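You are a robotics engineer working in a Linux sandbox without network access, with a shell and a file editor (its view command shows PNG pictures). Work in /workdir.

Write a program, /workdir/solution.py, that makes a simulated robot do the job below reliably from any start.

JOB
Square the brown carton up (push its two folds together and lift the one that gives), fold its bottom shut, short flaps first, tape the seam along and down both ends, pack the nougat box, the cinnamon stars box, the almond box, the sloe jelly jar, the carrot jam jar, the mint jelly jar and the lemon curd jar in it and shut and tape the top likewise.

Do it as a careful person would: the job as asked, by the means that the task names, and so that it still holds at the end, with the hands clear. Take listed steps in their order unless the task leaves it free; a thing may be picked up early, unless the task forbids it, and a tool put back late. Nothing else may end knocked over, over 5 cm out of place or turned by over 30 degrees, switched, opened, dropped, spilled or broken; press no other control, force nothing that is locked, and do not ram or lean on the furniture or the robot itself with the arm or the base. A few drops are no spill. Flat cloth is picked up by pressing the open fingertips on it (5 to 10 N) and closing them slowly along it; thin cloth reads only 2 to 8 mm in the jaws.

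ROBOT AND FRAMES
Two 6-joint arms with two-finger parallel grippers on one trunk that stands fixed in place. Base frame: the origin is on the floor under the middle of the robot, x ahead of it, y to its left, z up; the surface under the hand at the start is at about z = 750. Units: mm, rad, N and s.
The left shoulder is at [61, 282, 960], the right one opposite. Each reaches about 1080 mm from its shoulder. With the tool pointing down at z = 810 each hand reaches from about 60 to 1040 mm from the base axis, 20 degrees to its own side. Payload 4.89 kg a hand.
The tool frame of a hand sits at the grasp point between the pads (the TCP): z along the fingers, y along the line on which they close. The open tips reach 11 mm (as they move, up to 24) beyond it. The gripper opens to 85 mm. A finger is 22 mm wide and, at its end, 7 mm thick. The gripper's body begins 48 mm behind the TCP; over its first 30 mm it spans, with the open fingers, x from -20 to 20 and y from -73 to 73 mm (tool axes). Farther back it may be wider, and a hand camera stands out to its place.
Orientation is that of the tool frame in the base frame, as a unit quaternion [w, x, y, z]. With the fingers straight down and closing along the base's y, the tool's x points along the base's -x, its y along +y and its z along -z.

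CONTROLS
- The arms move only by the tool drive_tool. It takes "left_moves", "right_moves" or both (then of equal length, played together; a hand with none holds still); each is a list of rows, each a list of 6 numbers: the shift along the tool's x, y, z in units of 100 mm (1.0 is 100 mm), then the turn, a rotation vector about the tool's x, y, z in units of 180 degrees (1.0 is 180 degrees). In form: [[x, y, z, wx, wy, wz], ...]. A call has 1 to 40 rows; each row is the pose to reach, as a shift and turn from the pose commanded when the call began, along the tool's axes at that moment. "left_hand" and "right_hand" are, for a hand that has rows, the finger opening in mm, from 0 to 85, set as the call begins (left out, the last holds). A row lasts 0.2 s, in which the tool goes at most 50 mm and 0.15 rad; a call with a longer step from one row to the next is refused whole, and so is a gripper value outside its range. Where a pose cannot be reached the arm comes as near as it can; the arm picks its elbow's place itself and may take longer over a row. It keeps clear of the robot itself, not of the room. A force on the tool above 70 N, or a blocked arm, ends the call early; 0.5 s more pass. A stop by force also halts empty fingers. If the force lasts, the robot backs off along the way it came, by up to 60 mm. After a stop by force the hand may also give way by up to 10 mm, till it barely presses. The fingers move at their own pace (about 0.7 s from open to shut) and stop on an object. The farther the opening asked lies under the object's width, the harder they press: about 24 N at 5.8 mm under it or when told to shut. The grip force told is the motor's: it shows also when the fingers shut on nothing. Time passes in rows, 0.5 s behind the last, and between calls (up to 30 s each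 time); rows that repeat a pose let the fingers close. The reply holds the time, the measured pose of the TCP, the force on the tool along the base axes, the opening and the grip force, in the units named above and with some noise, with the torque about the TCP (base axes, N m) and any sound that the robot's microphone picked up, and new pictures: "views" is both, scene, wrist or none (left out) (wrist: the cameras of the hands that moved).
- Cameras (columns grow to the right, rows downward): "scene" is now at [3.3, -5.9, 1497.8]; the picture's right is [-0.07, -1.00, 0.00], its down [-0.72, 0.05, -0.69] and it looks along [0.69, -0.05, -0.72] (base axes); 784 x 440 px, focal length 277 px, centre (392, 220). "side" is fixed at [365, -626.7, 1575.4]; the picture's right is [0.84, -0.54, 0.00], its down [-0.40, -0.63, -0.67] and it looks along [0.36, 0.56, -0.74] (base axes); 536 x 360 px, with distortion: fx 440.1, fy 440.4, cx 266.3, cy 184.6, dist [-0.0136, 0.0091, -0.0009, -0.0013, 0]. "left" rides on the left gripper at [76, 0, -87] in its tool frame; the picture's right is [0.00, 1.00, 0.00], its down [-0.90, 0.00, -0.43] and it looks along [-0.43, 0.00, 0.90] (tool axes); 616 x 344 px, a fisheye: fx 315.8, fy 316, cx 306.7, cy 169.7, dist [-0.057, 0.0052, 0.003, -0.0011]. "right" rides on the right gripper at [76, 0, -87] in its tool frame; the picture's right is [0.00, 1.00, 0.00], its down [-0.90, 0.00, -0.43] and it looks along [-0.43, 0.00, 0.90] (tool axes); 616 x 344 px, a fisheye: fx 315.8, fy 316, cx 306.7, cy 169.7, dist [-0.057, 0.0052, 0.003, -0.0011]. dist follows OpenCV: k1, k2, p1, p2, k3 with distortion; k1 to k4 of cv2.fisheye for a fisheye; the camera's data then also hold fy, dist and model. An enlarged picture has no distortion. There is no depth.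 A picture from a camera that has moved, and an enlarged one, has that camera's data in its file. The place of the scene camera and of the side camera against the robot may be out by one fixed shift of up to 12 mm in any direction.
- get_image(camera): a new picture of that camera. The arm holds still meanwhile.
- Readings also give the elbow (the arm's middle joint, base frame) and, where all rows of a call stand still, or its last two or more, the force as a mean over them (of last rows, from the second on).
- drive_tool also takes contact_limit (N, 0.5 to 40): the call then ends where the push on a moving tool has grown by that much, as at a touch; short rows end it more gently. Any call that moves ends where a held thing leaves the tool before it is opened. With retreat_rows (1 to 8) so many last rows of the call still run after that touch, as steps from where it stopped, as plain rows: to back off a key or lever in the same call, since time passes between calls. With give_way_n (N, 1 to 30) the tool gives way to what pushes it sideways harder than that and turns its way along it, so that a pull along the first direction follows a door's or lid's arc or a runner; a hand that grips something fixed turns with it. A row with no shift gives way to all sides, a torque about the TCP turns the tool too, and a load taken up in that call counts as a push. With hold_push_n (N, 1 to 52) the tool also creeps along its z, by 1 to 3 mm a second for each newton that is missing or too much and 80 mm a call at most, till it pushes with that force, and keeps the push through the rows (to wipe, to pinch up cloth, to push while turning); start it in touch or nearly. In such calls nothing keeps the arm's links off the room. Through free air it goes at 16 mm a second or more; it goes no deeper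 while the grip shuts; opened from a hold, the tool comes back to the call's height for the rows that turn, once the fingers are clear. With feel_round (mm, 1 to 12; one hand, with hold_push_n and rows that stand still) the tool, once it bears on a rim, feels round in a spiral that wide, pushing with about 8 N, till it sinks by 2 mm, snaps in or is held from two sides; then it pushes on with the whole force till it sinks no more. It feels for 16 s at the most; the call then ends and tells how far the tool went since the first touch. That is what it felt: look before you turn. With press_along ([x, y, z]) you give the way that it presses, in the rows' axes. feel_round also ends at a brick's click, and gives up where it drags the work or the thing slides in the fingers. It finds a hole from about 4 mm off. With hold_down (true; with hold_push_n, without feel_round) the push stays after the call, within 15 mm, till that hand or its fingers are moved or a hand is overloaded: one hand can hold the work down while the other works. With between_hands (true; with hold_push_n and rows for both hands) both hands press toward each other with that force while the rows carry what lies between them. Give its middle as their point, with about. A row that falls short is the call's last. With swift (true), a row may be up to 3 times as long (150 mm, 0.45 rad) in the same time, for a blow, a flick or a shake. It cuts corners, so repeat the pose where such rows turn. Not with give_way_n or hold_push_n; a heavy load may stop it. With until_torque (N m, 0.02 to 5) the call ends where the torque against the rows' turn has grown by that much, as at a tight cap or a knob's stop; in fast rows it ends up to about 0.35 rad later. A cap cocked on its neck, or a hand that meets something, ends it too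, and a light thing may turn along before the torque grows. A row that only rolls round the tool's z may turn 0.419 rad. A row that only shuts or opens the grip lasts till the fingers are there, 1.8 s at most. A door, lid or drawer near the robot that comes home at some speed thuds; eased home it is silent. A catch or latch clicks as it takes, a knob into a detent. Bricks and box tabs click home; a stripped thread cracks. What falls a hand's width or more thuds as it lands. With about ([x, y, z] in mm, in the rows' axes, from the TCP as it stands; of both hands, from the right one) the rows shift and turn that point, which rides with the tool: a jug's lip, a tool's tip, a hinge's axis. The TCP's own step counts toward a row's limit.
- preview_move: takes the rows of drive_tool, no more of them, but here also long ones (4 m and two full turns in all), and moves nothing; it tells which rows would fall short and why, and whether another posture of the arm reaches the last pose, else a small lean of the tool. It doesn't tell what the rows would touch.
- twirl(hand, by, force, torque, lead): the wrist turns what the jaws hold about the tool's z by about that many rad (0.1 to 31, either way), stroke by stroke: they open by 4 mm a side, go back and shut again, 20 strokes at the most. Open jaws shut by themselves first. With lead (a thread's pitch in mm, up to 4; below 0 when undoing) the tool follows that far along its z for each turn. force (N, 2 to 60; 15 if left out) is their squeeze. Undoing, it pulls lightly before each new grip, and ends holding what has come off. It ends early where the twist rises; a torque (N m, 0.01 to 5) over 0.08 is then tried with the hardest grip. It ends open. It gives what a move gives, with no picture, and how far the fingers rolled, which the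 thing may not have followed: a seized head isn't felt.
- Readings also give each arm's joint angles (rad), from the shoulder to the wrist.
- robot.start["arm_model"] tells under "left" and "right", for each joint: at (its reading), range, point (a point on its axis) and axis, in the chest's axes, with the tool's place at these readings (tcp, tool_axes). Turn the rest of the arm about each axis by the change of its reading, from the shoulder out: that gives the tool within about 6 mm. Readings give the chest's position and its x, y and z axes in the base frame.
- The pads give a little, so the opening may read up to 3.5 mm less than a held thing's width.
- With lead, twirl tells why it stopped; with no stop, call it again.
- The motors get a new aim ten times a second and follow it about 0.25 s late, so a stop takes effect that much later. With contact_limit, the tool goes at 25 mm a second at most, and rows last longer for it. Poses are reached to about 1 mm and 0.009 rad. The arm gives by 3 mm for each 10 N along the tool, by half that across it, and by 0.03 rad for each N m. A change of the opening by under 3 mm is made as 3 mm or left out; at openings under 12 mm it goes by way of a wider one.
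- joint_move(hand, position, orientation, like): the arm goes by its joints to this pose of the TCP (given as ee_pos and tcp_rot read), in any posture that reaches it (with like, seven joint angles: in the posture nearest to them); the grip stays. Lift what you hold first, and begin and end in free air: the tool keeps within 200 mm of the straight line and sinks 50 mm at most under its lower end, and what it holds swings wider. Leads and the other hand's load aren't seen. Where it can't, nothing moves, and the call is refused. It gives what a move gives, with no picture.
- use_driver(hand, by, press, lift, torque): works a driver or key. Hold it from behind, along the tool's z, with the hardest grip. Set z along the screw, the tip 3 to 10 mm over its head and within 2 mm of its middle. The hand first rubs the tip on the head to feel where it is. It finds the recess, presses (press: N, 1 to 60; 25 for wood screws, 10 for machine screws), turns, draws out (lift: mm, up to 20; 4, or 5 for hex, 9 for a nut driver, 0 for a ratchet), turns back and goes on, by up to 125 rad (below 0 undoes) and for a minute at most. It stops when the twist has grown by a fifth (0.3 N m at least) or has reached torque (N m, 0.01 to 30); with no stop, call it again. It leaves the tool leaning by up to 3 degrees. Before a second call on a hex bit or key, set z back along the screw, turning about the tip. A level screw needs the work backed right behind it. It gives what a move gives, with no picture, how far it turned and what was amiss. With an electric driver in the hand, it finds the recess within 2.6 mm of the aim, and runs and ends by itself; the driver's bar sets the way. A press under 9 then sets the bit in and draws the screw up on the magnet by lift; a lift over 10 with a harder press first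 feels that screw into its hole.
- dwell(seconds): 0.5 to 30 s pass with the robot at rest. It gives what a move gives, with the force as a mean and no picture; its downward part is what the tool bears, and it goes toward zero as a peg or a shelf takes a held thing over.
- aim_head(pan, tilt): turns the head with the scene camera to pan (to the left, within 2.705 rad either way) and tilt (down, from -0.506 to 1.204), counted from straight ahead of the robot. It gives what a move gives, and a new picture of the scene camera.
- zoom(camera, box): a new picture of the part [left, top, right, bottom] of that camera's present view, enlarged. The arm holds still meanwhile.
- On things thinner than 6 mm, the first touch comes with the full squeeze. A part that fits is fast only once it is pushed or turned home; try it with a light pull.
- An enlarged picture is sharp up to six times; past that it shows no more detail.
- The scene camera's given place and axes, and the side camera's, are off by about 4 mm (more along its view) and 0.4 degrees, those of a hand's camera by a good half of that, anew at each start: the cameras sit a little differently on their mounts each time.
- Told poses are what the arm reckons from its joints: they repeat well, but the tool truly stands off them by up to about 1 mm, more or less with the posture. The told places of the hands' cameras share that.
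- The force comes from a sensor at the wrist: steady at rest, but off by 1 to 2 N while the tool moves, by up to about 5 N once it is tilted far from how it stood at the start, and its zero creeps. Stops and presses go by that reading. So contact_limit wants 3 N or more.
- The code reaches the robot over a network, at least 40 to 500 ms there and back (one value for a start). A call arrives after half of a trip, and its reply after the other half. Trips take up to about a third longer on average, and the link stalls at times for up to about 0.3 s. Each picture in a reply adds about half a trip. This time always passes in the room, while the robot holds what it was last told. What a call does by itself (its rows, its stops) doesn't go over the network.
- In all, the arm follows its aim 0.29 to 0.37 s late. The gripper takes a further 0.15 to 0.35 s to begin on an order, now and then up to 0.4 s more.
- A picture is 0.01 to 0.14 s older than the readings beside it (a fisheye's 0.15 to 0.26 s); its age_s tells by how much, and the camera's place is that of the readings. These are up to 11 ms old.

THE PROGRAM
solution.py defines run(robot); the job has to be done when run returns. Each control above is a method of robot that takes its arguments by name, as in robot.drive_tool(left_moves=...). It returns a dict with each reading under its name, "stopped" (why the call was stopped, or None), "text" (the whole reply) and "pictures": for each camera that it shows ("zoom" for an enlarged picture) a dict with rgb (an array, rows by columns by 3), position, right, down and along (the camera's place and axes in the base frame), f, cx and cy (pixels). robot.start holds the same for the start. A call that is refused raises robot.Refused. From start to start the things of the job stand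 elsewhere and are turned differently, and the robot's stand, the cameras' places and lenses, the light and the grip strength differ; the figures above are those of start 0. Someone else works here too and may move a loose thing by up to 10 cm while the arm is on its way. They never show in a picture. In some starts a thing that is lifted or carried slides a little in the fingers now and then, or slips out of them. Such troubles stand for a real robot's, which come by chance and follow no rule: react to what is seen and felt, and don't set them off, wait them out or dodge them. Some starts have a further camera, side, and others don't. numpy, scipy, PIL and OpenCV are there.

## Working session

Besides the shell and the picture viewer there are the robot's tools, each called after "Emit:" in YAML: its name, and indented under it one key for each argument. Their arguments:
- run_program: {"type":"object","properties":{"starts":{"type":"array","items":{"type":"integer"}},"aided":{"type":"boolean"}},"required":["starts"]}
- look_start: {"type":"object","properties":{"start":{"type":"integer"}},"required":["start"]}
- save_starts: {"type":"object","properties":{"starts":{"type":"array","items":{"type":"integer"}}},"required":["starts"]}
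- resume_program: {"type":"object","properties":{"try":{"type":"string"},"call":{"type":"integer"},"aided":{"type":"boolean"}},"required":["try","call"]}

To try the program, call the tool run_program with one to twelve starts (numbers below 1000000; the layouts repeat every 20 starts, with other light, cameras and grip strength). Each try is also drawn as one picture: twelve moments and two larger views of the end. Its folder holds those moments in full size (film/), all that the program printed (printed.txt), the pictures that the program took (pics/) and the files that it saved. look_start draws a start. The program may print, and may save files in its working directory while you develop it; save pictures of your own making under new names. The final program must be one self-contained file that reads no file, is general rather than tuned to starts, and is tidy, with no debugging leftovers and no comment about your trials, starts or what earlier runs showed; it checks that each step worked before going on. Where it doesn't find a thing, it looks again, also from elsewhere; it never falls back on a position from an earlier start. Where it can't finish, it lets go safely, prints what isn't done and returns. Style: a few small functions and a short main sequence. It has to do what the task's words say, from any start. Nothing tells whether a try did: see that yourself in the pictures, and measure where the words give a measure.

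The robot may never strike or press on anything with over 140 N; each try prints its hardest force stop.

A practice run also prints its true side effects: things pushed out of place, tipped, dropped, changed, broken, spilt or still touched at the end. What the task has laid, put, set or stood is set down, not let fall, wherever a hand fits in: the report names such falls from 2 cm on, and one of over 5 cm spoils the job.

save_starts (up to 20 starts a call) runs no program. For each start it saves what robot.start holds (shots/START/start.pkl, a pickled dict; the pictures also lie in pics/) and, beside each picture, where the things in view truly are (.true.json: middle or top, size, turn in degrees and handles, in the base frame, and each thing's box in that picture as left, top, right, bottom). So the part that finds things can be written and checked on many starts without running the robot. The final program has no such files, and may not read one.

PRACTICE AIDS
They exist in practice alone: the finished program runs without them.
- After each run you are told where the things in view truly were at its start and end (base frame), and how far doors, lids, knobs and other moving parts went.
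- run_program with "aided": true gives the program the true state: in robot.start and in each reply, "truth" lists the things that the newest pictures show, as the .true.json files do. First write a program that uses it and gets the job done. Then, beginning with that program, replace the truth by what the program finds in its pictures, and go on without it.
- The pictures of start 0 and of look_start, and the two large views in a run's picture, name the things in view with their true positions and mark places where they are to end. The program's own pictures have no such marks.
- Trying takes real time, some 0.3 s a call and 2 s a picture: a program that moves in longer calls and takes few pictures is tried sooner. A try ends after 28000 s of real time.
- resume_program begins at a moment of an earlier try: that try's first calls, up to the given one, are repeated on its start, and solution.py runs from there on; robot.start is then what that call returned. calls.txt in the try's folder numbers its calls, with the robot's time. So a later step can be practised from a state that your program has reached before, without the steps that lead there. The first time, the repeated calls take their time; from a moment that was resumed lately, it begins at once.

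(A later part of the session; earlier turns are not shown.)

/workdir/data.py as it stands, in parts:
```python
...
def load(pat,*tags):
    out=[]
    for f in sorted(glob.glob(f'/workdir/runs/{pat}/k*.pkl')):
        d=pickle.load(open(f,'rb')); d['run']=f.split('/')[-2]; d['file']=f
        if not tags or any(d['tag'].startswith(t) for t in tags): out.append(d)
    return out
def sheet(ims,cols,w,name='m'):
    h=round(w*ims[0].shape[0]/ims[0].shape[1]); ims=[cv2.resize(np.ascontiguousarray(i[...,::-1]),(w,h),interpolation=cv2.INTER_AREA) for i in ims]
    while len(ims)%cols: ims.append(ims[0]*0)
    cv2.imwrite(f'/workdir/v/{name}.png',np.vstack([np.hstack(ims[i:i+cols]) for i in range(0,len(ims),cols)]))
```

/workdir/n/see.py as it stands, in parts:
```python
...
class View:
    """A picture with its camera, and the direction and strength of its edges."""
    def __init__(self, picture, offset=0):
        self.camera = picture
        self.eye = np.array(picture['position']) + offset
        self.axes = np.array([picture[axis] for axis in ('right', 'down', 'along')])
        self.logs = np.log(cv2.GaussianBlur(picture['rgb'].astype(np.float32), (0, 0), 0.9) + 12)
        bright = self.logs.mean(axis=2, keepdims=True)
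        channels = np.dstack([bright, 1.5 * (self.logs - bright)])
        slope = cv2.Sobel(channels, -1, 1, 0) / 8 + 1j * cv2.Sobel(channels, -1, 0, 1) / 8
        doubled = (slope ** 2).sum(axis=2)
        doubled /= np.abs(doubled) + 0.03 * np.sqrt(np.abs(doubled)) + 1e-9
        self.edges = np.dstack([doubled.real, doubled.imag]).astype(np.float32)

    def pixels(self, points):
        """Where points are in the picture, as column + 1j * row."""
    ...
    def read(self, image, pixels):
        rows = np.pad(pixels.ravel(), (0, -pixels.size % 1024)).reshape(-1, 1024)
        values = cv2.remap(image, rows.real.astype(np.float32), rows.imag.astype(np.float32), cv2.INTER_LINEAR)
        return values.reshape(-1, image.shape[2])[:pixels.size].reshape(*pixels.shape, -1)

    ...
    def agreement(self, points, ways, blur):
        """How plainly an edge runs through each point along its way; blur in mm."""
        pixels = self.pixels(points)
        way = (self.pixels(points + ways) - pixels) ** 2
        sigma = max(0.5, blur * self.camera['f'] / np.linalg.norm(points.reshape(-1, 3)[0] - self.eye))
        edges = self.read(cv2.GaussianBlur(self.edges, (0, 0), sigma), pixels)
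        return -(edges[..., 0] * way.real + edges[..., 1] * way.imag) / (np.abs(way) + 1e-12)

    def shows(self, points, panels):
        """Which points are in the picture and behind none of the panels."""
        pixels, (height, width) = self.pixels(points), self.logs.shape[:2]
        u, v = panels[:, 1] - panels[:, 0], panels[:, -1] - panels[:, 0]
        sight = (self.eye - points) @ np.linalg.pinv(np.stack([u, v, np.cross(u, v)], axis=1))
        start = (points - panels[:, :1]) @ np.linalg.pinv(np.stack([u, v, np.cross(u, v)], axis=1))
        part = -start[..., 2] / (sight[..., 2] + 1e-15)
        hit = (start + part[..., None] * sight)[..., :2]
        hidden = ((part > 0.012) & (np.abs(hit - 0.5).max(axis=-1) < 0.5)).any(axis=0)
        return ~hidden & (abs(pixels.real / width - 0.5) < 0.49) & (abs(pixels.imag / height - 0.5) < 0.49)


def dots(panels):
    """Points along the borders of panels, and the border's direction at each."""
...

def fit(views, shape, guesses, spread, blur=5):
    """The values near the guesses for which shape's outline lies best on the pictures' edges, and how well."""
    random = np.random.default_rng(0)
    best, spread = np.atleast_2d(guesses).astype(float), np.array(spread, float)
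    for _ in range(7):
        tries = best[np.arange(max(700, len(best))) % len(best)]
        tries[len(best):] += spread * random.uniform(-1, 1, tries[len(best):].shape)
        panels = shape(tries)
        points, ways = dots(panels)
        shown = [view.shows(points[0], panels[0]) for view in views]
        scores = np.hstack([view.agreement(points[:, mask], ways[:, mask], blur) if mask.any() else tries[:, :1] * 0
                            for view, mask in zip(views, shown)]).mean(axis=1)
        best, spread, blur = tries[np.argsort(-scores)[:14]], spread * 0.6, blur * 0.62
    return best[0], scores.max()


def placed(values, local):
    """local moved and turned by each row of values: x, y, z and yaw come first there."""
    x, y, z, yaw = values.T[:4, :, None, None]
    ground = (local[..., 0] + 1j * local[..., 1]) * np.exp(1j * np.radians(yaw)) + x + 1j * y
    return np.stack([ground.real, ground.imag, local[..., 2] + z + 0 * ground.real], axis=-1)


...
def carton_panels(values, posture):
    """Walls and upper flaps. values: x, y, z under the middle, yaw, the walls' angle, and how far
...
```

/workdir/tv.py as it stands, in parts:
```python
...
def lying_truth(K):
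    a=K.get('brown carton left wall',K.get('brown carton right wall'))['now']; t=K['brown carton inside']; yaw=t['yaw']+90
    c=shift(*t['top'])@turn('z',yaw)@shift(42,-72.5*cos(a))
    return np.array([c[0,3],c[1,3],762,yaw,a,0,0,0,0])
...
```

```bash
cd /workdir && cat n/pack.py && cat n/dbg.py && cat n/x5.py && cat n/x6.py && cat data.py tv.py mk.sh
```

```text
# ---------------------------------------------------------------- turning over and packing

def turn_over(arms, carton, spot):
    """Both hands take the carton by its long walls and turn it over, a quarter at a time, onto spot."""
    def hands(frame, lean, gap):
        return [frame @ turn('y', lean) @ shift(y=SIDE[hand] * (76.5 + gap)) @ turn('x', -35 * SIDE[hand])
                @ turn('z', -90 * SIDE[hand]) @ DOWN @ tip(45) @ shift(11) for hand in HANDS]

    def move(*steps, **options):
        arms.move(*zip(*(hands(*step) for step in steps)), **options)

    move((carton @ shift(-30, 0, 260), -20, 90), (carton @ shift(z=125), -60, 40), grip={'left': 45, 'right': 45})
    for start, below, beside in ((carton, 111, 109), (spot, 109, 60)):
        at = start @ shift(z=below)
        move((at, -60, 20), (at, -60, 10), (at, -60, 10))
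        free = arms.force('left')[1] - arms.force('right')[1]
        gap = -2
        for _ in range(4):
            move((at, -60, gap), (at, -60, gap), step=5)
            missing = 11 - (arms.force('left')[1] - arms.force('right')[1] - free) / 2
            show(arms, ' squeeze %.1f %.1f' % (gap, 11 - missing))
            gap -= 0.22 * missing
            if abs(missing) < 5:
                break
        else:
            raise Failed('the hands found no hold on the carton')
        move((shift(z=10) @ at, -60, gap),
             *((blend(start, spot, a / 90) @ shift(z=below * cos(a) + beside * sin(a) + 14), a - 60, gap)
               for a in np.linspace(7.5, 90, 12)), (spot @ shift(z=beside + 8), 30, gap))
        st(arms, 'turned')
        move(*((spot @ shift(z=beside + z), 30, gap) for z in (4, 1, 0, 0)))
        show(arms, 'set')
        move((spot @ shift(z=beside), 30, 6), (spot @ shift(z=beside + 5), 30, 20))
    move((spot @ shift(z=130), 25, 35), (spot @ shift(z=230), 0, 50))


def spread_long_flaps(arms, top):
    """Bend both long flaps outward, out of the hands' way."""
    def at(hand, out, up):
        side = SIDE[hand]
        return top @ shift(0, out * side, up) @ turn('x', -10 * side) @ turn('z', -90 * side) @ DOWN @ tip() @ shift(-11)

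    arc = [(74.5 + 52 * sin(a) - 2 * cos(a), 52 * cos(a) + 2 * sin(a) - 2) for a in (0, 15, 30, 45, 58, 70, 80, 80)]
    path = [(100, 125), (58, 105), (56, 75), (58, 52), *arc, (112, 40), (100, 70), (110, 130)]
    arms.move(*([at(hand, *point) for point in path] for hand in HANDS), grip={'left': 0, 'right': 0})


THINGS = ('nougat box', 'cinnamon stars box', 'almond box',
          'sloe jelly jar', 'carrot jam jar', 'mint jelly jar', 'lemon curd jar')
# Places in the carton: x, y and the ways (yaw, tilt) in which the hand fits in there.
PLACES = ((0, 46, ((90, -12), (-90, 18))), (0, -46, ((-90, -12), (90, 18))), (0, 0, ((90, 0), (90, 12), (-90, 0), (-90, 12))),
          (65, -29, ((-36, -26),)), (65, 29, ((36, -26),)), (-65, -29, ((36, 26),)), (-65, 29, ((-36, 26),)))


def yaw_of(pose):
    return np.degrees(np.arctan2(pose[1, 0], pose[0, 0]))


def room(pose, opening, blocks):
    """How far the hand stays from the nearest block, each given by its top's middle and half its sides."""
    finger = opening / 2 + 10
    corners = ((11, finger, 20), (-11, finger, 20), (14, finger + 18, -30), (-14, finger + 18, -30),
               (14, 73, -80), (-14, 73, -80), (-58, 14, -85), (-58, 14, -126), (89, 17, -81), (101, 17, -106))
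    points = pose @ np.array([(x, y * side, z, 1) for x, y, z in corners for side in (1, 0, -1) if side or abs(x) > 14]).T
    return min((np.abs(p[:2].T) - half).clip(p[2:3].T).max(axis=1).min()
               for top, half in blocks for p in [inv(top) @ points])


def stretch(hand, pose):
    """From the shoulder to the first joint of the wrist."""
    wrist = (pose @ [0, 0, -242, 1])[:3] - [61, 282 * SIDE[hand], 960]
    offset = np.cross(pose[:3, 2], np.cross([0, 0, 1], wrist))
    return np.linalg.norm(wrist - 100 * offset / np.linalg.norm(offset))


def choose_grip(hand, name, thing, ways, blocks):
    """The hand's heading at the thing, and its yaw and tilt in the carton."""
    headings = range(-150, 151, 15) if 'jar' in name else [(yaw_of(thing) + a) % 360 - 180 for a in (90, 270)]

    def merit(heading, yaw, tilt):
        pose = shift(*thing[:3, 3]) @ turn('z', heading) @ turn('y', tilt) @ DOWN
        spare = min(room(pose, 66 if 'jar' in name else 76, blocks), 795 - stretch(hand, shift(z=80) @ pose),
                    2 * (165 - abs(heading)))
        return min(spare, 20) - abs(heading - yaw) / 40 - abs(heading) / 60

    return max(((heading, *way) for heading in headings for way in ways), key=lambda grip: merit(*grip))


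def pack_one(arms, name, place, thing, carton, blocks):
    """thing: the middle of its top."""
    x, y, ways = place
    height, width = (64, 50) if 'jar' in name else (60, 62)
    hand = 'left' if thing[1, 3] > carton[1, 3] else 'right'
    heading, yaw, tilt = choose_grip(hand, name, thing, ways, blocks)
    print(name, heading, yaw, tilt)
    grip = shift(z=2) @ turn('y', tilt) @ DOWN
    grasp = shift(*thing[:3, 3]) @ turn('z', heading) @ grip
    goal = carton @ shift(x, y, 8 + height) @ turn('z', yaw) @ grip
    high = shift(min(0, carton[0, 3] + 150 - thing[0, 3]), 0, 190) @ grasp
    arms.move(**{hand: unwound(arms.aim[hand], high) + [shift(z=80) @ grasp]}, grip={hand: width + 15})
    keep(arms, 'pre ' + name, hand)
    arms.move(**{hand: [shift(z=z) @ grasp for z in (50, 25, 10, 0)]})
    arms.move(**{hand: [grasp] * 2}, grip={hand: 0})
    arms.carrying = hand
    show(arms, 'held ' + name)
    over = carton @ shift(-0.3 * x, -0.3 * y) @ inv(carton) @ goal
    arms.move(**{hand: [shift(z=20) @ grasp, shift(z=80) @ grasp, high, *unwound(high, shift(z=185) @ over),
                        shift(z=90) @ goal] + [shift(z=76) @ goal] * 2})
    touched = arms.move(**{hand: shift(z=-2) @ goal}, contact_limit=5)
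    show(arms, 'placed %s %.1f' % (touched, arms.pose(hand)[2, 3] - goal[2, 3]))
    arms.carrying = None
    arms.move(**{hand: [arms.aim[hand]] * 2}, grip={hand: width + 7})
    arms.move(**{hand: [shift(z=25) @ goal, shift(z=150) @ over]})
    return hand


def unwound(start, end):
    """The way from one downward pose to another on which the wrist does not wind up."""
    a, b = (yaw_of(pose @ DOWN) for pose in (start, end))
    if abs(a - b) < 150:
        return [end]
    return [shift(*(start + end)[:3, 3] / 2) @ turn('z', (a + b) / 2) @ DOWN, end]
import time, json
T0 = time.time()
KN = {}; CAMS = {}
def V(*a): return np.array(a, float)
def truth(r): return {t['name']: t for t in (r['truth']['things'] if isinstance(r['truth'], dict) else r['truth'])}
def show(b, tag=''):
    l = b.reply
    odd = [x[:150] for x in l['text'].split('\n') if not any(x.startswith(k) for k in ('left_', 'right_', 'time', 'chest', 'head', 'left joints', 'right joints'))]
    print(tag, 't=%.1f w=%.0f' % (l['time'], time.time() - T0), *[f"{h[0].upper()} {l[h+'_ee_pos']} F{l[h+'_ft_force']} w{l[h+'_gripper_width']} |" for h in HANDS], odd or '')
def st(b, tag='', cam='scene'):
    show(b, tag)
    if 'FAKE' in globals(): return
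    T = truth(b.robot.get_image(camera=cam)); KN.update(T); s = ''
    for n, t in T.items():
        if n.startswith('brown carton'):
            m = ''.join(w[0] for w in n.split()[2:]) if 'wall' in n or 'flap' in n else n[6:]
            if 'back' in n: m = 'K' + m[1:]
            if 'now' in t: s += f" {m}={t['now']:.0f}" if abs(t['now']) > 1.5 else ''
            else: s += f" {m}{[int(x) for x in t.get('centre', t.get('top'))]} y{t['yaw']:.0f} t{t.get('tilt', '')}"
        elif 'tape' in n: s += f" {n}{[int(x) for x in t['centre']]} y{t.get('yaw')} t{t.get('tilt')}"
    print('    ', s)
def project(c, P):
    P = np.atleast_2d(np.array(P, float)) - np.array(c['position'])
    x, y, z = P @ np.array(c['right']), P @ np.array(c['down']), P @ np.array(c['along'])
    if c.get('model') == 'fisheye':
        r = np.hypot(x, y) + 1e-9; t = np.arctan2(r, z); k = c['dist']
        s = t * (1 + k[0] * t**2 + k[1] * t**4 + k[2] * t**6 + k[3] * t**8) / r
        u, v = x * s, y * s
    else: u, v = x / z, y / z
    return np.c_[c['cx'] + c['f'] * u, c['cy'] + c.get('fy', c['f']) * v]
def snap(b, cam, P, half=170):
    c = CAMS.get(cam) or b.robot.start['pictures'].get(cam) or b.robot.get_image(camera=cam)['pictures'][cam]; CAMS[cam] = c
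    H, W = c['rgb'].shape[:2]
    u, v = project(c, P[:3])[0]; r = half * c['f'] / np.linalg.norm(np.array(P[:3]) - c['position']) * 1.2; rv = r * H / W
    try: b.robot.zoom(camera=cam, box=[int(max(0, u - r)), int(max(0, v - rv)), int(min(W, u + r)), int(min(H, v + rv))])
    except Exception as e: print('zoom failed', e)
def offset(robot): return V(*truth(robot.start)['brown carton inside']['top']) - V(613, 137, 838)
def standing(b, guess, z):
    if 'FAKE' in globals(): return shift(guess[0, 3], guess[1, 3], z)
    t = KN['brown carton']; a = t['yaw']; psi = (a + 90) % 180 - 90
    c = (V(*t['centre']) + V(*KN['brown carton back wall']['centre'])) / 2
    print('standing', c, psi)
    return shift(c[0], c[1], z) @ turn('z', psi)
def looking(eye, at):
    "tool pose whose camera is at eye and looks at at"
    a = V(*at) - eye; a /= np.linalg.norm(a); d = V(0, 0, -1); d -= a * (a @ d); d /= np.linalg.norm(d)
    P = shift(*eye); P[:3, :3] = np.array([np.cross(d, a), d, a]).T
    return P @ turn('z', -90) @ turn('y', 25.5) @ shift(-76, 0, 87)

KEPT = []
def keep(b, tag, cam, P=None, half=190):
    "save a picture with all that is known of the truth"
    if 'FAKE' in globals(): return
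    import pickle
    if P is None: r = b.robot.get_image(camera=cam); pic = r['pictures'][cam]
    else:
        c = CAMS.get(cam) or b.robot.get_image(camera=cam)['pictures'][cam]; CAMS[cam] = c
        H, W = c['rgb'].shape[:2]; u, v = project(c, P[:3])[0]; rv = half * c['f'] / np.linalg.norm(np.array(P[:3]) - c['position']); ru = rv * W / H
        r = b.robot.zoom(camera=cam, box=[int(max(0, u - ru)), int(max(0, v - rv)), int(min(W, u + ru)), int(min(H, v + rv))]); pic = r['pictures']['zoom']
    T = truth(r) if 'truth' in r else {}; KN.update(T); KEPT.append(tag)
    pickle.dump(dict(tag=tag, pic=pic, fresh=T, known=dict(KN), time=b.reply.get('time')), open('k%03d.pkl' % len(KEPT), 'wb'))
def run(robot):
    arms = Arms(robot); KN.update(truth(robot.start))
    o = V(-6, -35, 0)
    try: rest(arms, o)
    except Failed as e:
        st(arms, 'FAILED ' + str(e)); snap(arms, 'side', V(600, 0, 880), 250)
def where(arms, guess, tag):
    st(arms, tag); keep(arms, tag, 'scene', guess[:3, 3] + V(0, 0, 90))
    if 'FAKE' in globals(): return guess
    t = KN['brown carton']; P = shift(*t['centre'][:2], 762) @ turn('z', (t['yaw'] + 90) % 180 - 90)
    return min((P @ shift(y=s * 74.5) for s in (1, -1)), key=lambda Q: np.linalg.norm((Q - guess)[:3, 3]))
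def rest(arms, o):
    O = shift(*o); spot = shift(max(605 + o[0], 530), 45 + o[1], 762); c = spot[:3, 3] + V(0, 0, 100)
    gun = O @ shift(802, -247, 791) @ turn('z', 3)
    for n, (x, y, a) in {'sloe jelly jar': (827, 370, 0), 'carrot jam jar': (615, 295, 0), 'mint jelly jar': (539, 282, 0), 'lemon curd jar': (718, 270, 0)}.items():
        KN.setdefault(n, {'centre': [x, y, 792], 'yaw': a, 'tilt': 0})
    carton = where(arms, spot, 'boxes')
    park = {h: spot @ shift(0, 260 * SIDE[h], 290) @ turn('z', -45 * SIDE[h]) @ DOWN for h in HANDS}
    def top_of(name):
        t = FAKE.T[name] if 'FAKE' in globals() else KN[name]
        return shift(*t['centre'][:2], 826 if 'jar' in name else 822) @ turn('z', t['yaw'])
    for k, (name, place) in list(enumerate(zip(THINGS, PLACES)))[3:]:
        blocks = [(top_of(n), (25, 25) if 'jar' in n else (31, 17)) for n in THINGS[k + 1:]]
        blocks += [(carton @ shift(z=172), (109, 120)), (O @ shift(1000, 20, 1015), (95, 210)), (gun @ shift(-104, 61, 34), (50, 50))]
        hand = pack_one(arms, name, place, top_of(name), carton, blocks)
        keep(arms, 'left ' + name, hand)
        if name in ('almond box', 'lemon curd jar'): arms.move(**{hand: park[hand]})
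        carton = where(arms, spot, 'packed')
        if name in KN: print('    in carton', (inv(carton) @ [*KN[name]['centre'], 1])[:3].round(), KN[name]['yaw'], KN[name]['tilt'])
    snap(arms, 'side', c)
    top = carton @ shift(z=100)
    fold_short_flaps(arms, top); top = where(arms, spot, 'shorts') @ shift(z=100)
    fold_long_flaps(arms, top); top = where(arms, spot, 'creased') @ shift(z=100)
    hold_seam(arms, top); st(arms, 'held'); snap(arms, 'side', c)
    t = KN.get('red tape gun')
    if 'FAKE' not in globals(): gun = shift(*t['centre'][:2], 791) @ turn('z', t['yaw']) @ shift(142, -50.5)
    take_gun(arms, gun); arms.carrying = 'right'
    tape(arms, where(arms, spot, 'gun') @ shift(z=100)); print('heard', arms.heard)
    arms.move([arms.moved('left', z=12), arms.moved('left', 0, 60, 70), looking(c + V(170, 200, 110), c + V(40, 0, -30))], [arms.aim['right'], arms.moved('right', 0, -90, 90), arms.moved('right', 0, -200, 120)], grip={'left': 85})
    keep(arms, 'far', 'left'); where(arms, spot, 'taped')
    put_gun_back(arms, gun); where(arms, spot, 'end'); snap(arms, 'side', c)
def run(robot):
    import sys; sys.stdout = open('log.txt', 'w', buffering=1); print('T0', T0)
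    o = offset(robot); o[2] = 0; arms = Arms(robot); KN.update(truth(robot.start))
    O = shift(*o); spot = shift(max(605 + o[0], 530), max(45 + o[1], 0), 762); c = spot[:3, 3] + V(0, 0, 120)
    try:
        arms.move(*[shift(540, 20 + 340 * SIDE[h], 1130) @ turn('z', -60 * SIDE[h]) @ DOWN for h in HANDS])
        st(arms, 'park'); keep(arms, 'survey', 'scene', V(640, 20, 780) + o, 310)
        square_up(arms, O @ shift(655, -113, 762)); st(arms, 'rel'); keep(arms, 'tube', 'scene', V(655, 70, 800) + o)
        a = 35 if 'FAKE' in globals() else KN['brown carton left wall']['now']
        ins = V(613, 79, 0) + o if 'FAKE' in globals() else KN['brown carton inside']['top']
        stand_up(arms, shift(ins[0] + 42, ins[1] - 72.5 * cos(a), 766 + 72.5 * sin(a)), a, spot); st(arms, 'yawed'); keep(arms, 'yawed', 'scene', c)
        if 'FAKE' not in globals() and KN['brown carton']['centre'][2] < 870: return
        fold_short_flaps(arms, standing(arms, spot, 933)); st(arms, 'shorts'); keep(arms, 'shorts', 'scene', c)
        fold_long_flaps(arms, standing(arms, spot, 933)); st(arms, 'creased'); keep(arms, 'creased', 'scene', c)
        arms.move(O @ shift(680, 340, 960) @ DOWN, O @ shift(640, -230, 960) @ DOWN, grip={'left': 66, 'right': 50})
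        keep(arms, 'jars', 'left'); keep(arms, 'gun', 'right')
        arms.move(O @ shift(640, 340, 910) @ turn('y', -26) @ DOWN, O @ shift(720, -345, 910) @ turn('y', 10) @ DOWN, grip={'left': 66, 'right': 77})
        keep(arms, 'jars', 'left'); keep(arms, 'boxes', 'right'); show(arms, 'end')
    except Failed as e:
        st(arms, 'FAILED ' + str(e)); keep(arms, 'failed', 'scene', c)
import pickle,glob,cv2,numpy as np
def load(pat,*tags):
    out=[]
    for f in sorted(glob.glob(f'/workdir/runs/{pat}/k*.pkl')):
        d=pickle.load(open(f,'rb')); d['run']=f.split('/')[-2]; d['file']=f
        if not tags or any(d['tag'].startswith(t) for t in tags): out.append(d)
    return out
def sheet(ims,cols,w,name='m'):
    h=round(w*ims[0].shape[0]/ims[0].shape[1]); ims=[cv2.resize(np.ascontiguousarray(i[...,::-1]),(w,h),interpolation=cv2.INTER_AREA) for i in ims]
    while len(ims)%cols: ims.append(ims[0]*0)
    cv2.imwrite(f'/workdir/v/{name}.png',np.vstack([np.hstack(ims[i:i+cols]) for i in range(0,len(ims),cols)]))
import time
from data import *
exec(open('n/lib.py').read()); exec(open('n/see.py').read())
np.set_printoptions(precision=1,suppress=True,linewidth=200)
def draw(view,panels,col=(0,255,255)):
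    im=view.camera['rgb'].copy(); P,_=dots(panels); m=view.shows(P[0],panels[0])
    for p in view.pixels(P[0][m]): cv2.circle(im,(round(p.real*8),round(p.imag*8)),10,col,-1,cv2.LINE_AA,3)
    return im
def lying_truth(K):
    a=K.get('brown carton left wall',K.get('brown carton right wall'))['now']; t=K['brown carton inside']; yaw=t['yaw']+90
    c=shift(*t['top'])@turn('z',yaw)@shift(42,-72.5*cos(a))
    return np.array([c[0,3],c[1,3],762,yaw,a,0,0,0,0])
def standing_truth(K,upright=False):
    t=K['brown carton']; psi=(t['yaw']+90)%180-90
    if upright: c=shift(*t['centre'])@turn('z',psi)@shift(y=74.5); return np.array([c[0,3],c[1,3],762,psi,90])
    a=180-K['brown carton back wall']['now']; c=shift(*t['centre'])@turn('z',psi)@shift(72.5*cos(a),72.5*sin(a)+2)
    return np.array([c[0,3],c[1,3],762,psi,a])
OFF={}
def calib(run):
    if run not in OFF:
        H=load(run,'hover'); g=lying_truth(H[0]['known']); L=lambda v:carton_panels(v,'lying')
        s,q=fit([View(H[2]['pic'])],L,g,[20,20,18,3,0,0,0,0,0]); OFF[run]=(g-s)[:3]
    return OFF[run]
if __name__=='__main__':
    ims=[]
    for run in sorted({d['run'] for d in load('032*','survey')}):
        H=load(run,'hover'); g=lying_truth(H[0]['known']); L=lambda v:carton_panels(v,'lying'); t0=time.time()
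        W=[View(h['pic']) for h in H[:2]]; g0=g+[8,-9,0,2,0,0,0,0,0]
        w,q=fit(W,L,g0,[20,20,0,4,0,0,0,0,0]); t1=time.time()-t0
        each=[(fit([v],L,g0,[20,20,0,4,0,0,0,0,0])[0]-g)[[0,1,3]] for v in W]
        s,q2=fit([View(H[2]['pic'])],L,g0,[20,20,18,3,0,0,0,0,0])
        S=load(run,'survey')[0]; s2,q3=fit([View(S['pic'])],L,g0,[20,20,18,3,0,0,0,0,0])
        print(run[-2:],'wrists',(w-g)[[0,1,3]],'%.2f'%q,*each,'scene',(s-g)[:4],'%.2f'%q2,(s2-g)[:4],'%.2f'%q3,'%.1fs'%t1)
        if len(ims)<6: ims+=[draw(W[0],L(w[None])),draw(W[1],L(w[None])),draw(View(H[2]['pic']),L(s[None]))]
    sheet(ims,3,520)
#!/bin/bash
cd /workdir; cat "${@/#/n/}" > solution.py; python3 -m py_compile solution.py
```

```bash
cd /workdir && python3 -c "
from data import *
sheet([d['pic']['rgb'] for d in load('032*','survey')],3,600)
d=load('032*','survey')[0]; print({k:v for k,v in d['pic'].items() if k!='rgb'}, d['pic']['rgb'].shape); print(list(d['fresh']))
print(d['fresh']['sloe jelly jar'], d['fresh']['almond box'], d['fresh']['red tape gun'])
"
```

```text
{'position': array([ 6.0000e+00, -8.0000e-01,  1.5019e+03]), 'right': array([-0.0088, -1.    ,  0.    ]), 'down': array([-0.6896,  0.0061, -0.7242]), 'along': array([ 0.7241, -0.0064, -0.6896]), 'f': 679.6, 'cx': 411.4, 'cy': 160.4, 'age_s': 0.031} (440, 784, 3)
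['brown carton', 'nougat box', 'brown carton inside', 'cinnamon stars box', 'almond box', 'sloe jelly jar', 'carrot jam jar', 'mint jelly jar', 'lemon curd jar', 'red tape gun', 'brown carton left bottom flap', 'brown carton left wall', 'brown carton front bottom flap']
{'name': 'sloe jelly jar', 'centre': [831.0, 365.0, 794.0], 'size': [50.0, 49.0, 64.0], 'yaw': 56.0, 'tilt': 0, 'foot_top_z': [762.0, 826.0]} {'name': 'almond box', 'centre': [819.0, -330.0, 792.0], 'size': [62.0, 34.0, 60.0], 'yaw': -90.0, 'tilt': 0, 'foot_top_z': [762.0, 822.0]} {'name': 'red tape gun', 'centre': [659.0, -204.0, 791.0], 'size': [307.0, 125.0, 58.0], 'yaw': 3.0, 'tilt': 0, 'foot_top_z': [762.0, 820.0], 'handles': [[566.0, -226.0, 791.0]]}
```

View /workdir/v/m.png

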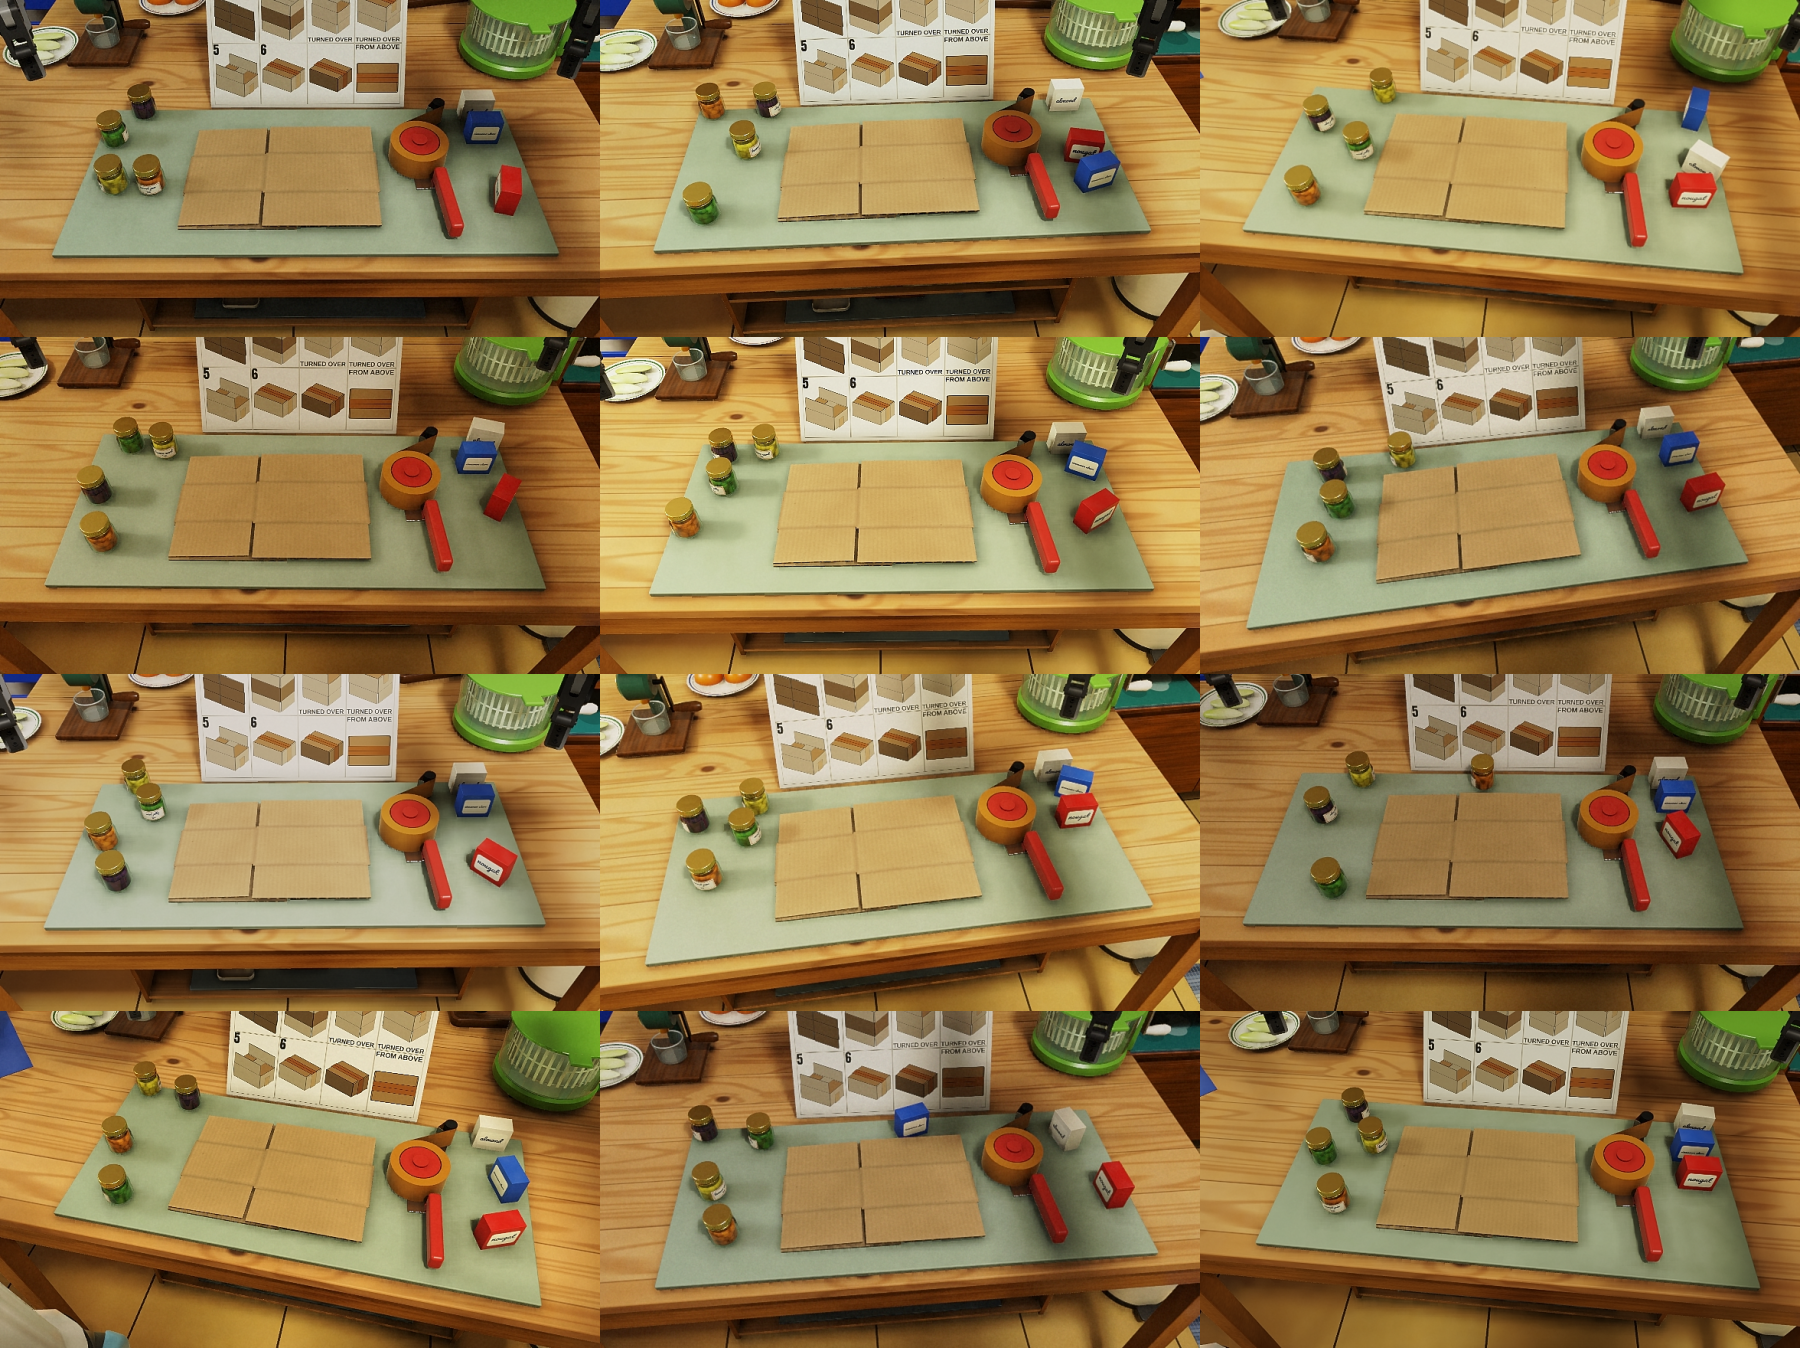

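```bash
cd /workdir && python3 -c "
from data import *
D=load('032_start2[04]','hover','tube','yawed','shorts','creased','jars','gun','boxes')
D=[d for d in D if d['run'].endswith('20')]
print([d['tag'] for d in D])
sheet([d['pic']['rgb'] for d in D]+[load('030*','pre gun')[0]['pic']['rgb']],3,600)
"
```

```text
['hover', 'hover', 'hover', 'tube', 'yawed', 'shorts', 'creased', 'jars', 'gun', 'jars', 'boxes']
```

View /workdir/v/m.png

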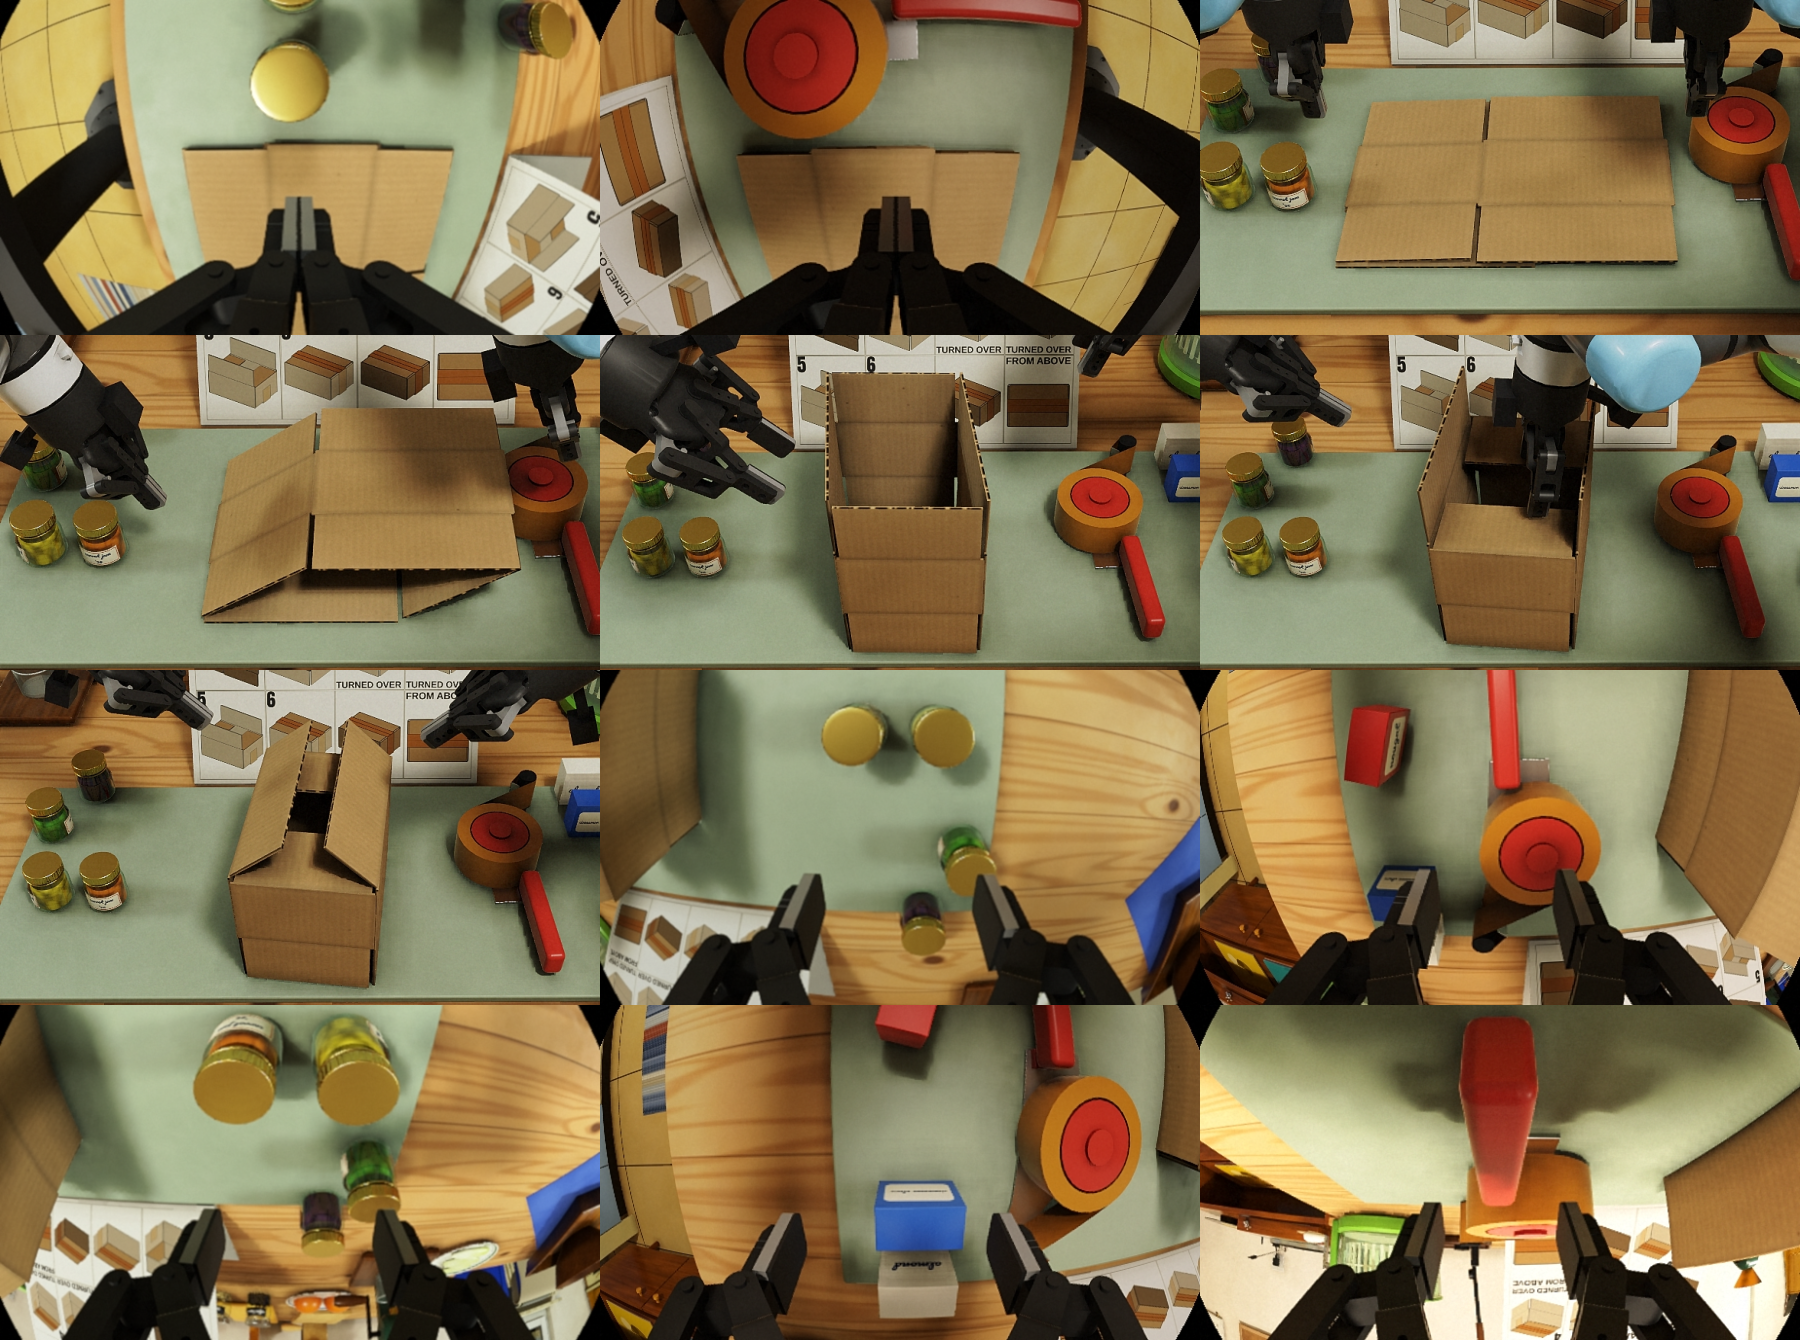

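```bash
cd /workdir && python3 - <<'E'
s=open('n/see.py').read()
s=s.replace("""        doubled /= np.abs(doubled) + 0.03 * np.sqrt(np.abs(doubled)) + 1e-9
        self.edges = np.dstack([doubled.real, doubled.imag]).astype(np.float32)
""","""        nearby = cv2.dilate(np.abs(doubled), np.ones((5, 5)))
        doubled /= nearby + 0.02 * np.sqrt(nearby) + 1e-9
        self.edges = np.dstack([doubled.real, doubled.imag]).astype(np.float32)
        if picture.get('model') == 'fisheye':      # the fingers fill the lower part
            self.edges = self.edges[:195]
""")
s=s.replace("self.logs.shape[:2]","self.edges.shape[:2]")
a=s.index("def fit("); b=s.index("def placed(")
s=s[:a]+'''def fit(views, shape, guesses, spread, blur=5):
    """The values near the guesses for which shape's outline lies best on the pictures' edges, and how well."""
    random = np.random.default_rng(0)
    best, spread = np.atleast_2d(guesses).astype(float), np.array(spread, float)
    for stage in range(STAGES):
        tries = best[np.arange(len(best) + POP) % len(best)]
        mixed = (tries - random.permutation(tries)) * 0.7 * (stage > 0)
        tries[len(best):] += (mixed + spread * random.uniform(-1, 1, tries.shape))[len(best):]
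        panels = shape(tries)
        points, ways = dots(panels)
        shown = [view.shows(points[0], panels[0]) for view in views]
        scores = np.hstack([view.agreement(points[:, mask], ways[:, mask], blur) if mask.any() else tries[:, :1] * 0
                            for view, mask in zip(views, shown)]).mean(axis=1)
        best, spread, blur = tries[np.argsort(-scores)[:ELITE]], spread * SHRINK, blur * BL
    return best[0], scores.max()
STAGES, POP, ELITE, SHRINK, BL = 10, 400, 20, 0.65, 0.78


'''+s[b:]
open('n/see.py','w').write(s)
E
python3 tv.py
```

```text
20 wrists [0.5 1.2 0.6] 0.45 [-2.9 -1.5 -0.8] [ 3.7 -0.8 -0.7] scene [-13.2  -9.7  -4.4  -0.4] 0.33 [ -7.2 -10.7  -8.4  -1.1] 0.41 0.4s
21 wrists [-0.3  0.1  0.2] 0.45 [-1.  -1.6 -0.5] [ 2.6 -1.8 -1.2] scene [ 7.2 -1.4  3.4 -0.2] 0.35 [ 8.1 -2.4  2.6 -0.5] 0.43 0.3s
22 wrists [-6.9  1.  -1.1] 0.40 [-6.5 -0.8 -0.9] [ 5.3  0.7 -1.1] scene [-1.6  8.4 -0.  -1.1] 0.36 [-1.5  8.7 -0.2 -1.1] 0.42 0.2s
23 wrists [-1.9  0.3  0.7] 0.41 [-1.1  0.4  0.9] [-2.4 -0.1 -0.7] scene [ 0.9  8.7 -0.1 -0. ] 0.34 [1.5 9.1 0.6 0.3] 0.42 0.2s
24 wrists [2.5 1.7 0.5] 0.47 [3.8 1.8 0.6] [ 6.4 -0.9 -1.1] scene [-3.9  4.9 -7.9  0.4] 0.35 [-5.2  2.5 -6.8 -0.7] 0.42 0.2s
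25 wrists [-0.1  0.1  0.2] 0.41 [-2.7  2.4  0.7] [ 6.  -2.4 -1. ] scene [-5.5  2.5 -7.9 -0.2] 0.35 [-6.7  2.3 -6.3 -0.5] 0.43 0.2s
28 wrists [-1.7  5.   0.7] 0.47 [-0.6  4.8  1. ] [ 3.2  2.9 -1. ] scene [ -3.2   7.5 -10.8  -0.9] 0.34 [-4.   8.3 -8.3 -0.7] 0.40 0.2s
31 wrists [-2.5 -2.2  0.2] 0.42 [-2.5 -2.5  0.2] [ 1.7 -1.4 -1.3] scene [-18.8   7.3  -1.8  -0.5] 0.34 [-18.    6.2  -3.   -0.9] 0.41 0.3s
35 wrists [1.9 2.7 0.3] 0.47 [3.6 4.3 0.9] [ 4.5  0.6 -0.8] scene [-3.  13.7  0.8  0.1] 0.36 [-1.6 13.6  0.2  0.2] 0.42 0.2s
36 wrists [-1.8  0.1 -0.8] 0.44 [-0.9 -1.8 -0.5] [ 1.7 -0.3 -1.1] scene [ 4.4  3.8 -1.6  0. ] 0.34 [ 6.   5.5 -2.5  0.6] 0.42 0.3s
37 wrists [-1.6 -0.4 -0.2] 0.43 [ 1.8 -1.5  0.7] [ 1.9 -2.5 -1.4] scene [-17.7  -2.8  -3.7  -0.3] 0.34 [-15.4  -4.   -6.7  -0.8] 0.43 0.2s
38 wrists [1.7 1.5 0.4] 0.44 [2.7 1.8 0.6] [-2.4 -0.8 -1.2] scene [-2.4 -8.2 -3.9 -0. ] 0.37 [-1.1 -8.2 -4.4  0.1] 0.44 0.2s
```

```bash
cd /workdir && cat > t5.py <<'E'
from tv import *
def big(view,panels,box,k=3):
    x0,y0,x1,y1=box; im=cv2.resize(view.camera['rgb'][y0:y1,x0:x1],None,fx=k,fy=k,interpolation=cv2.INTER_CUBIC)
    P,_=dots(panels); m=view.shows(P[0],panels[0])
    for p in (view.pixels(P[0][m])-x0-1j*y0+.5+.5j)*k-.5-.5j: cv2.circle(im,(round(p.real*8),round(p.imag*8)),14,(0,255,255),-1,cv2.LINE_AA,3)
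    return im
if __name__=='__main__':
  ims=[]; L=lambda v:carton_panels(v,'lying')
  for run in ('032_start20','032_start22'):
    H=load(run,'hover'); g=lying_truth(H[0]['known'])
    for h in H[:2]:
        v=View(h['pic']); w,q=fit([v],L,g,[20,20,0,4,0,0,0,0,0]); ims.append(big(v,L(w[None]),(130,120,490,260)))
    v=View(H[2]['pic']); w,q=fit([v],L,g,[20,20,18,4,0,0,0,0,0]); ims.append(cv2.resize(big(v,L(w[None]),(150,110,690,370),2),(1080,420)))
  sheet([ims[i] for i in (0,3,1,4,2,5)],2,950)
E
python3 t5.py
```

```text
(no output)
```

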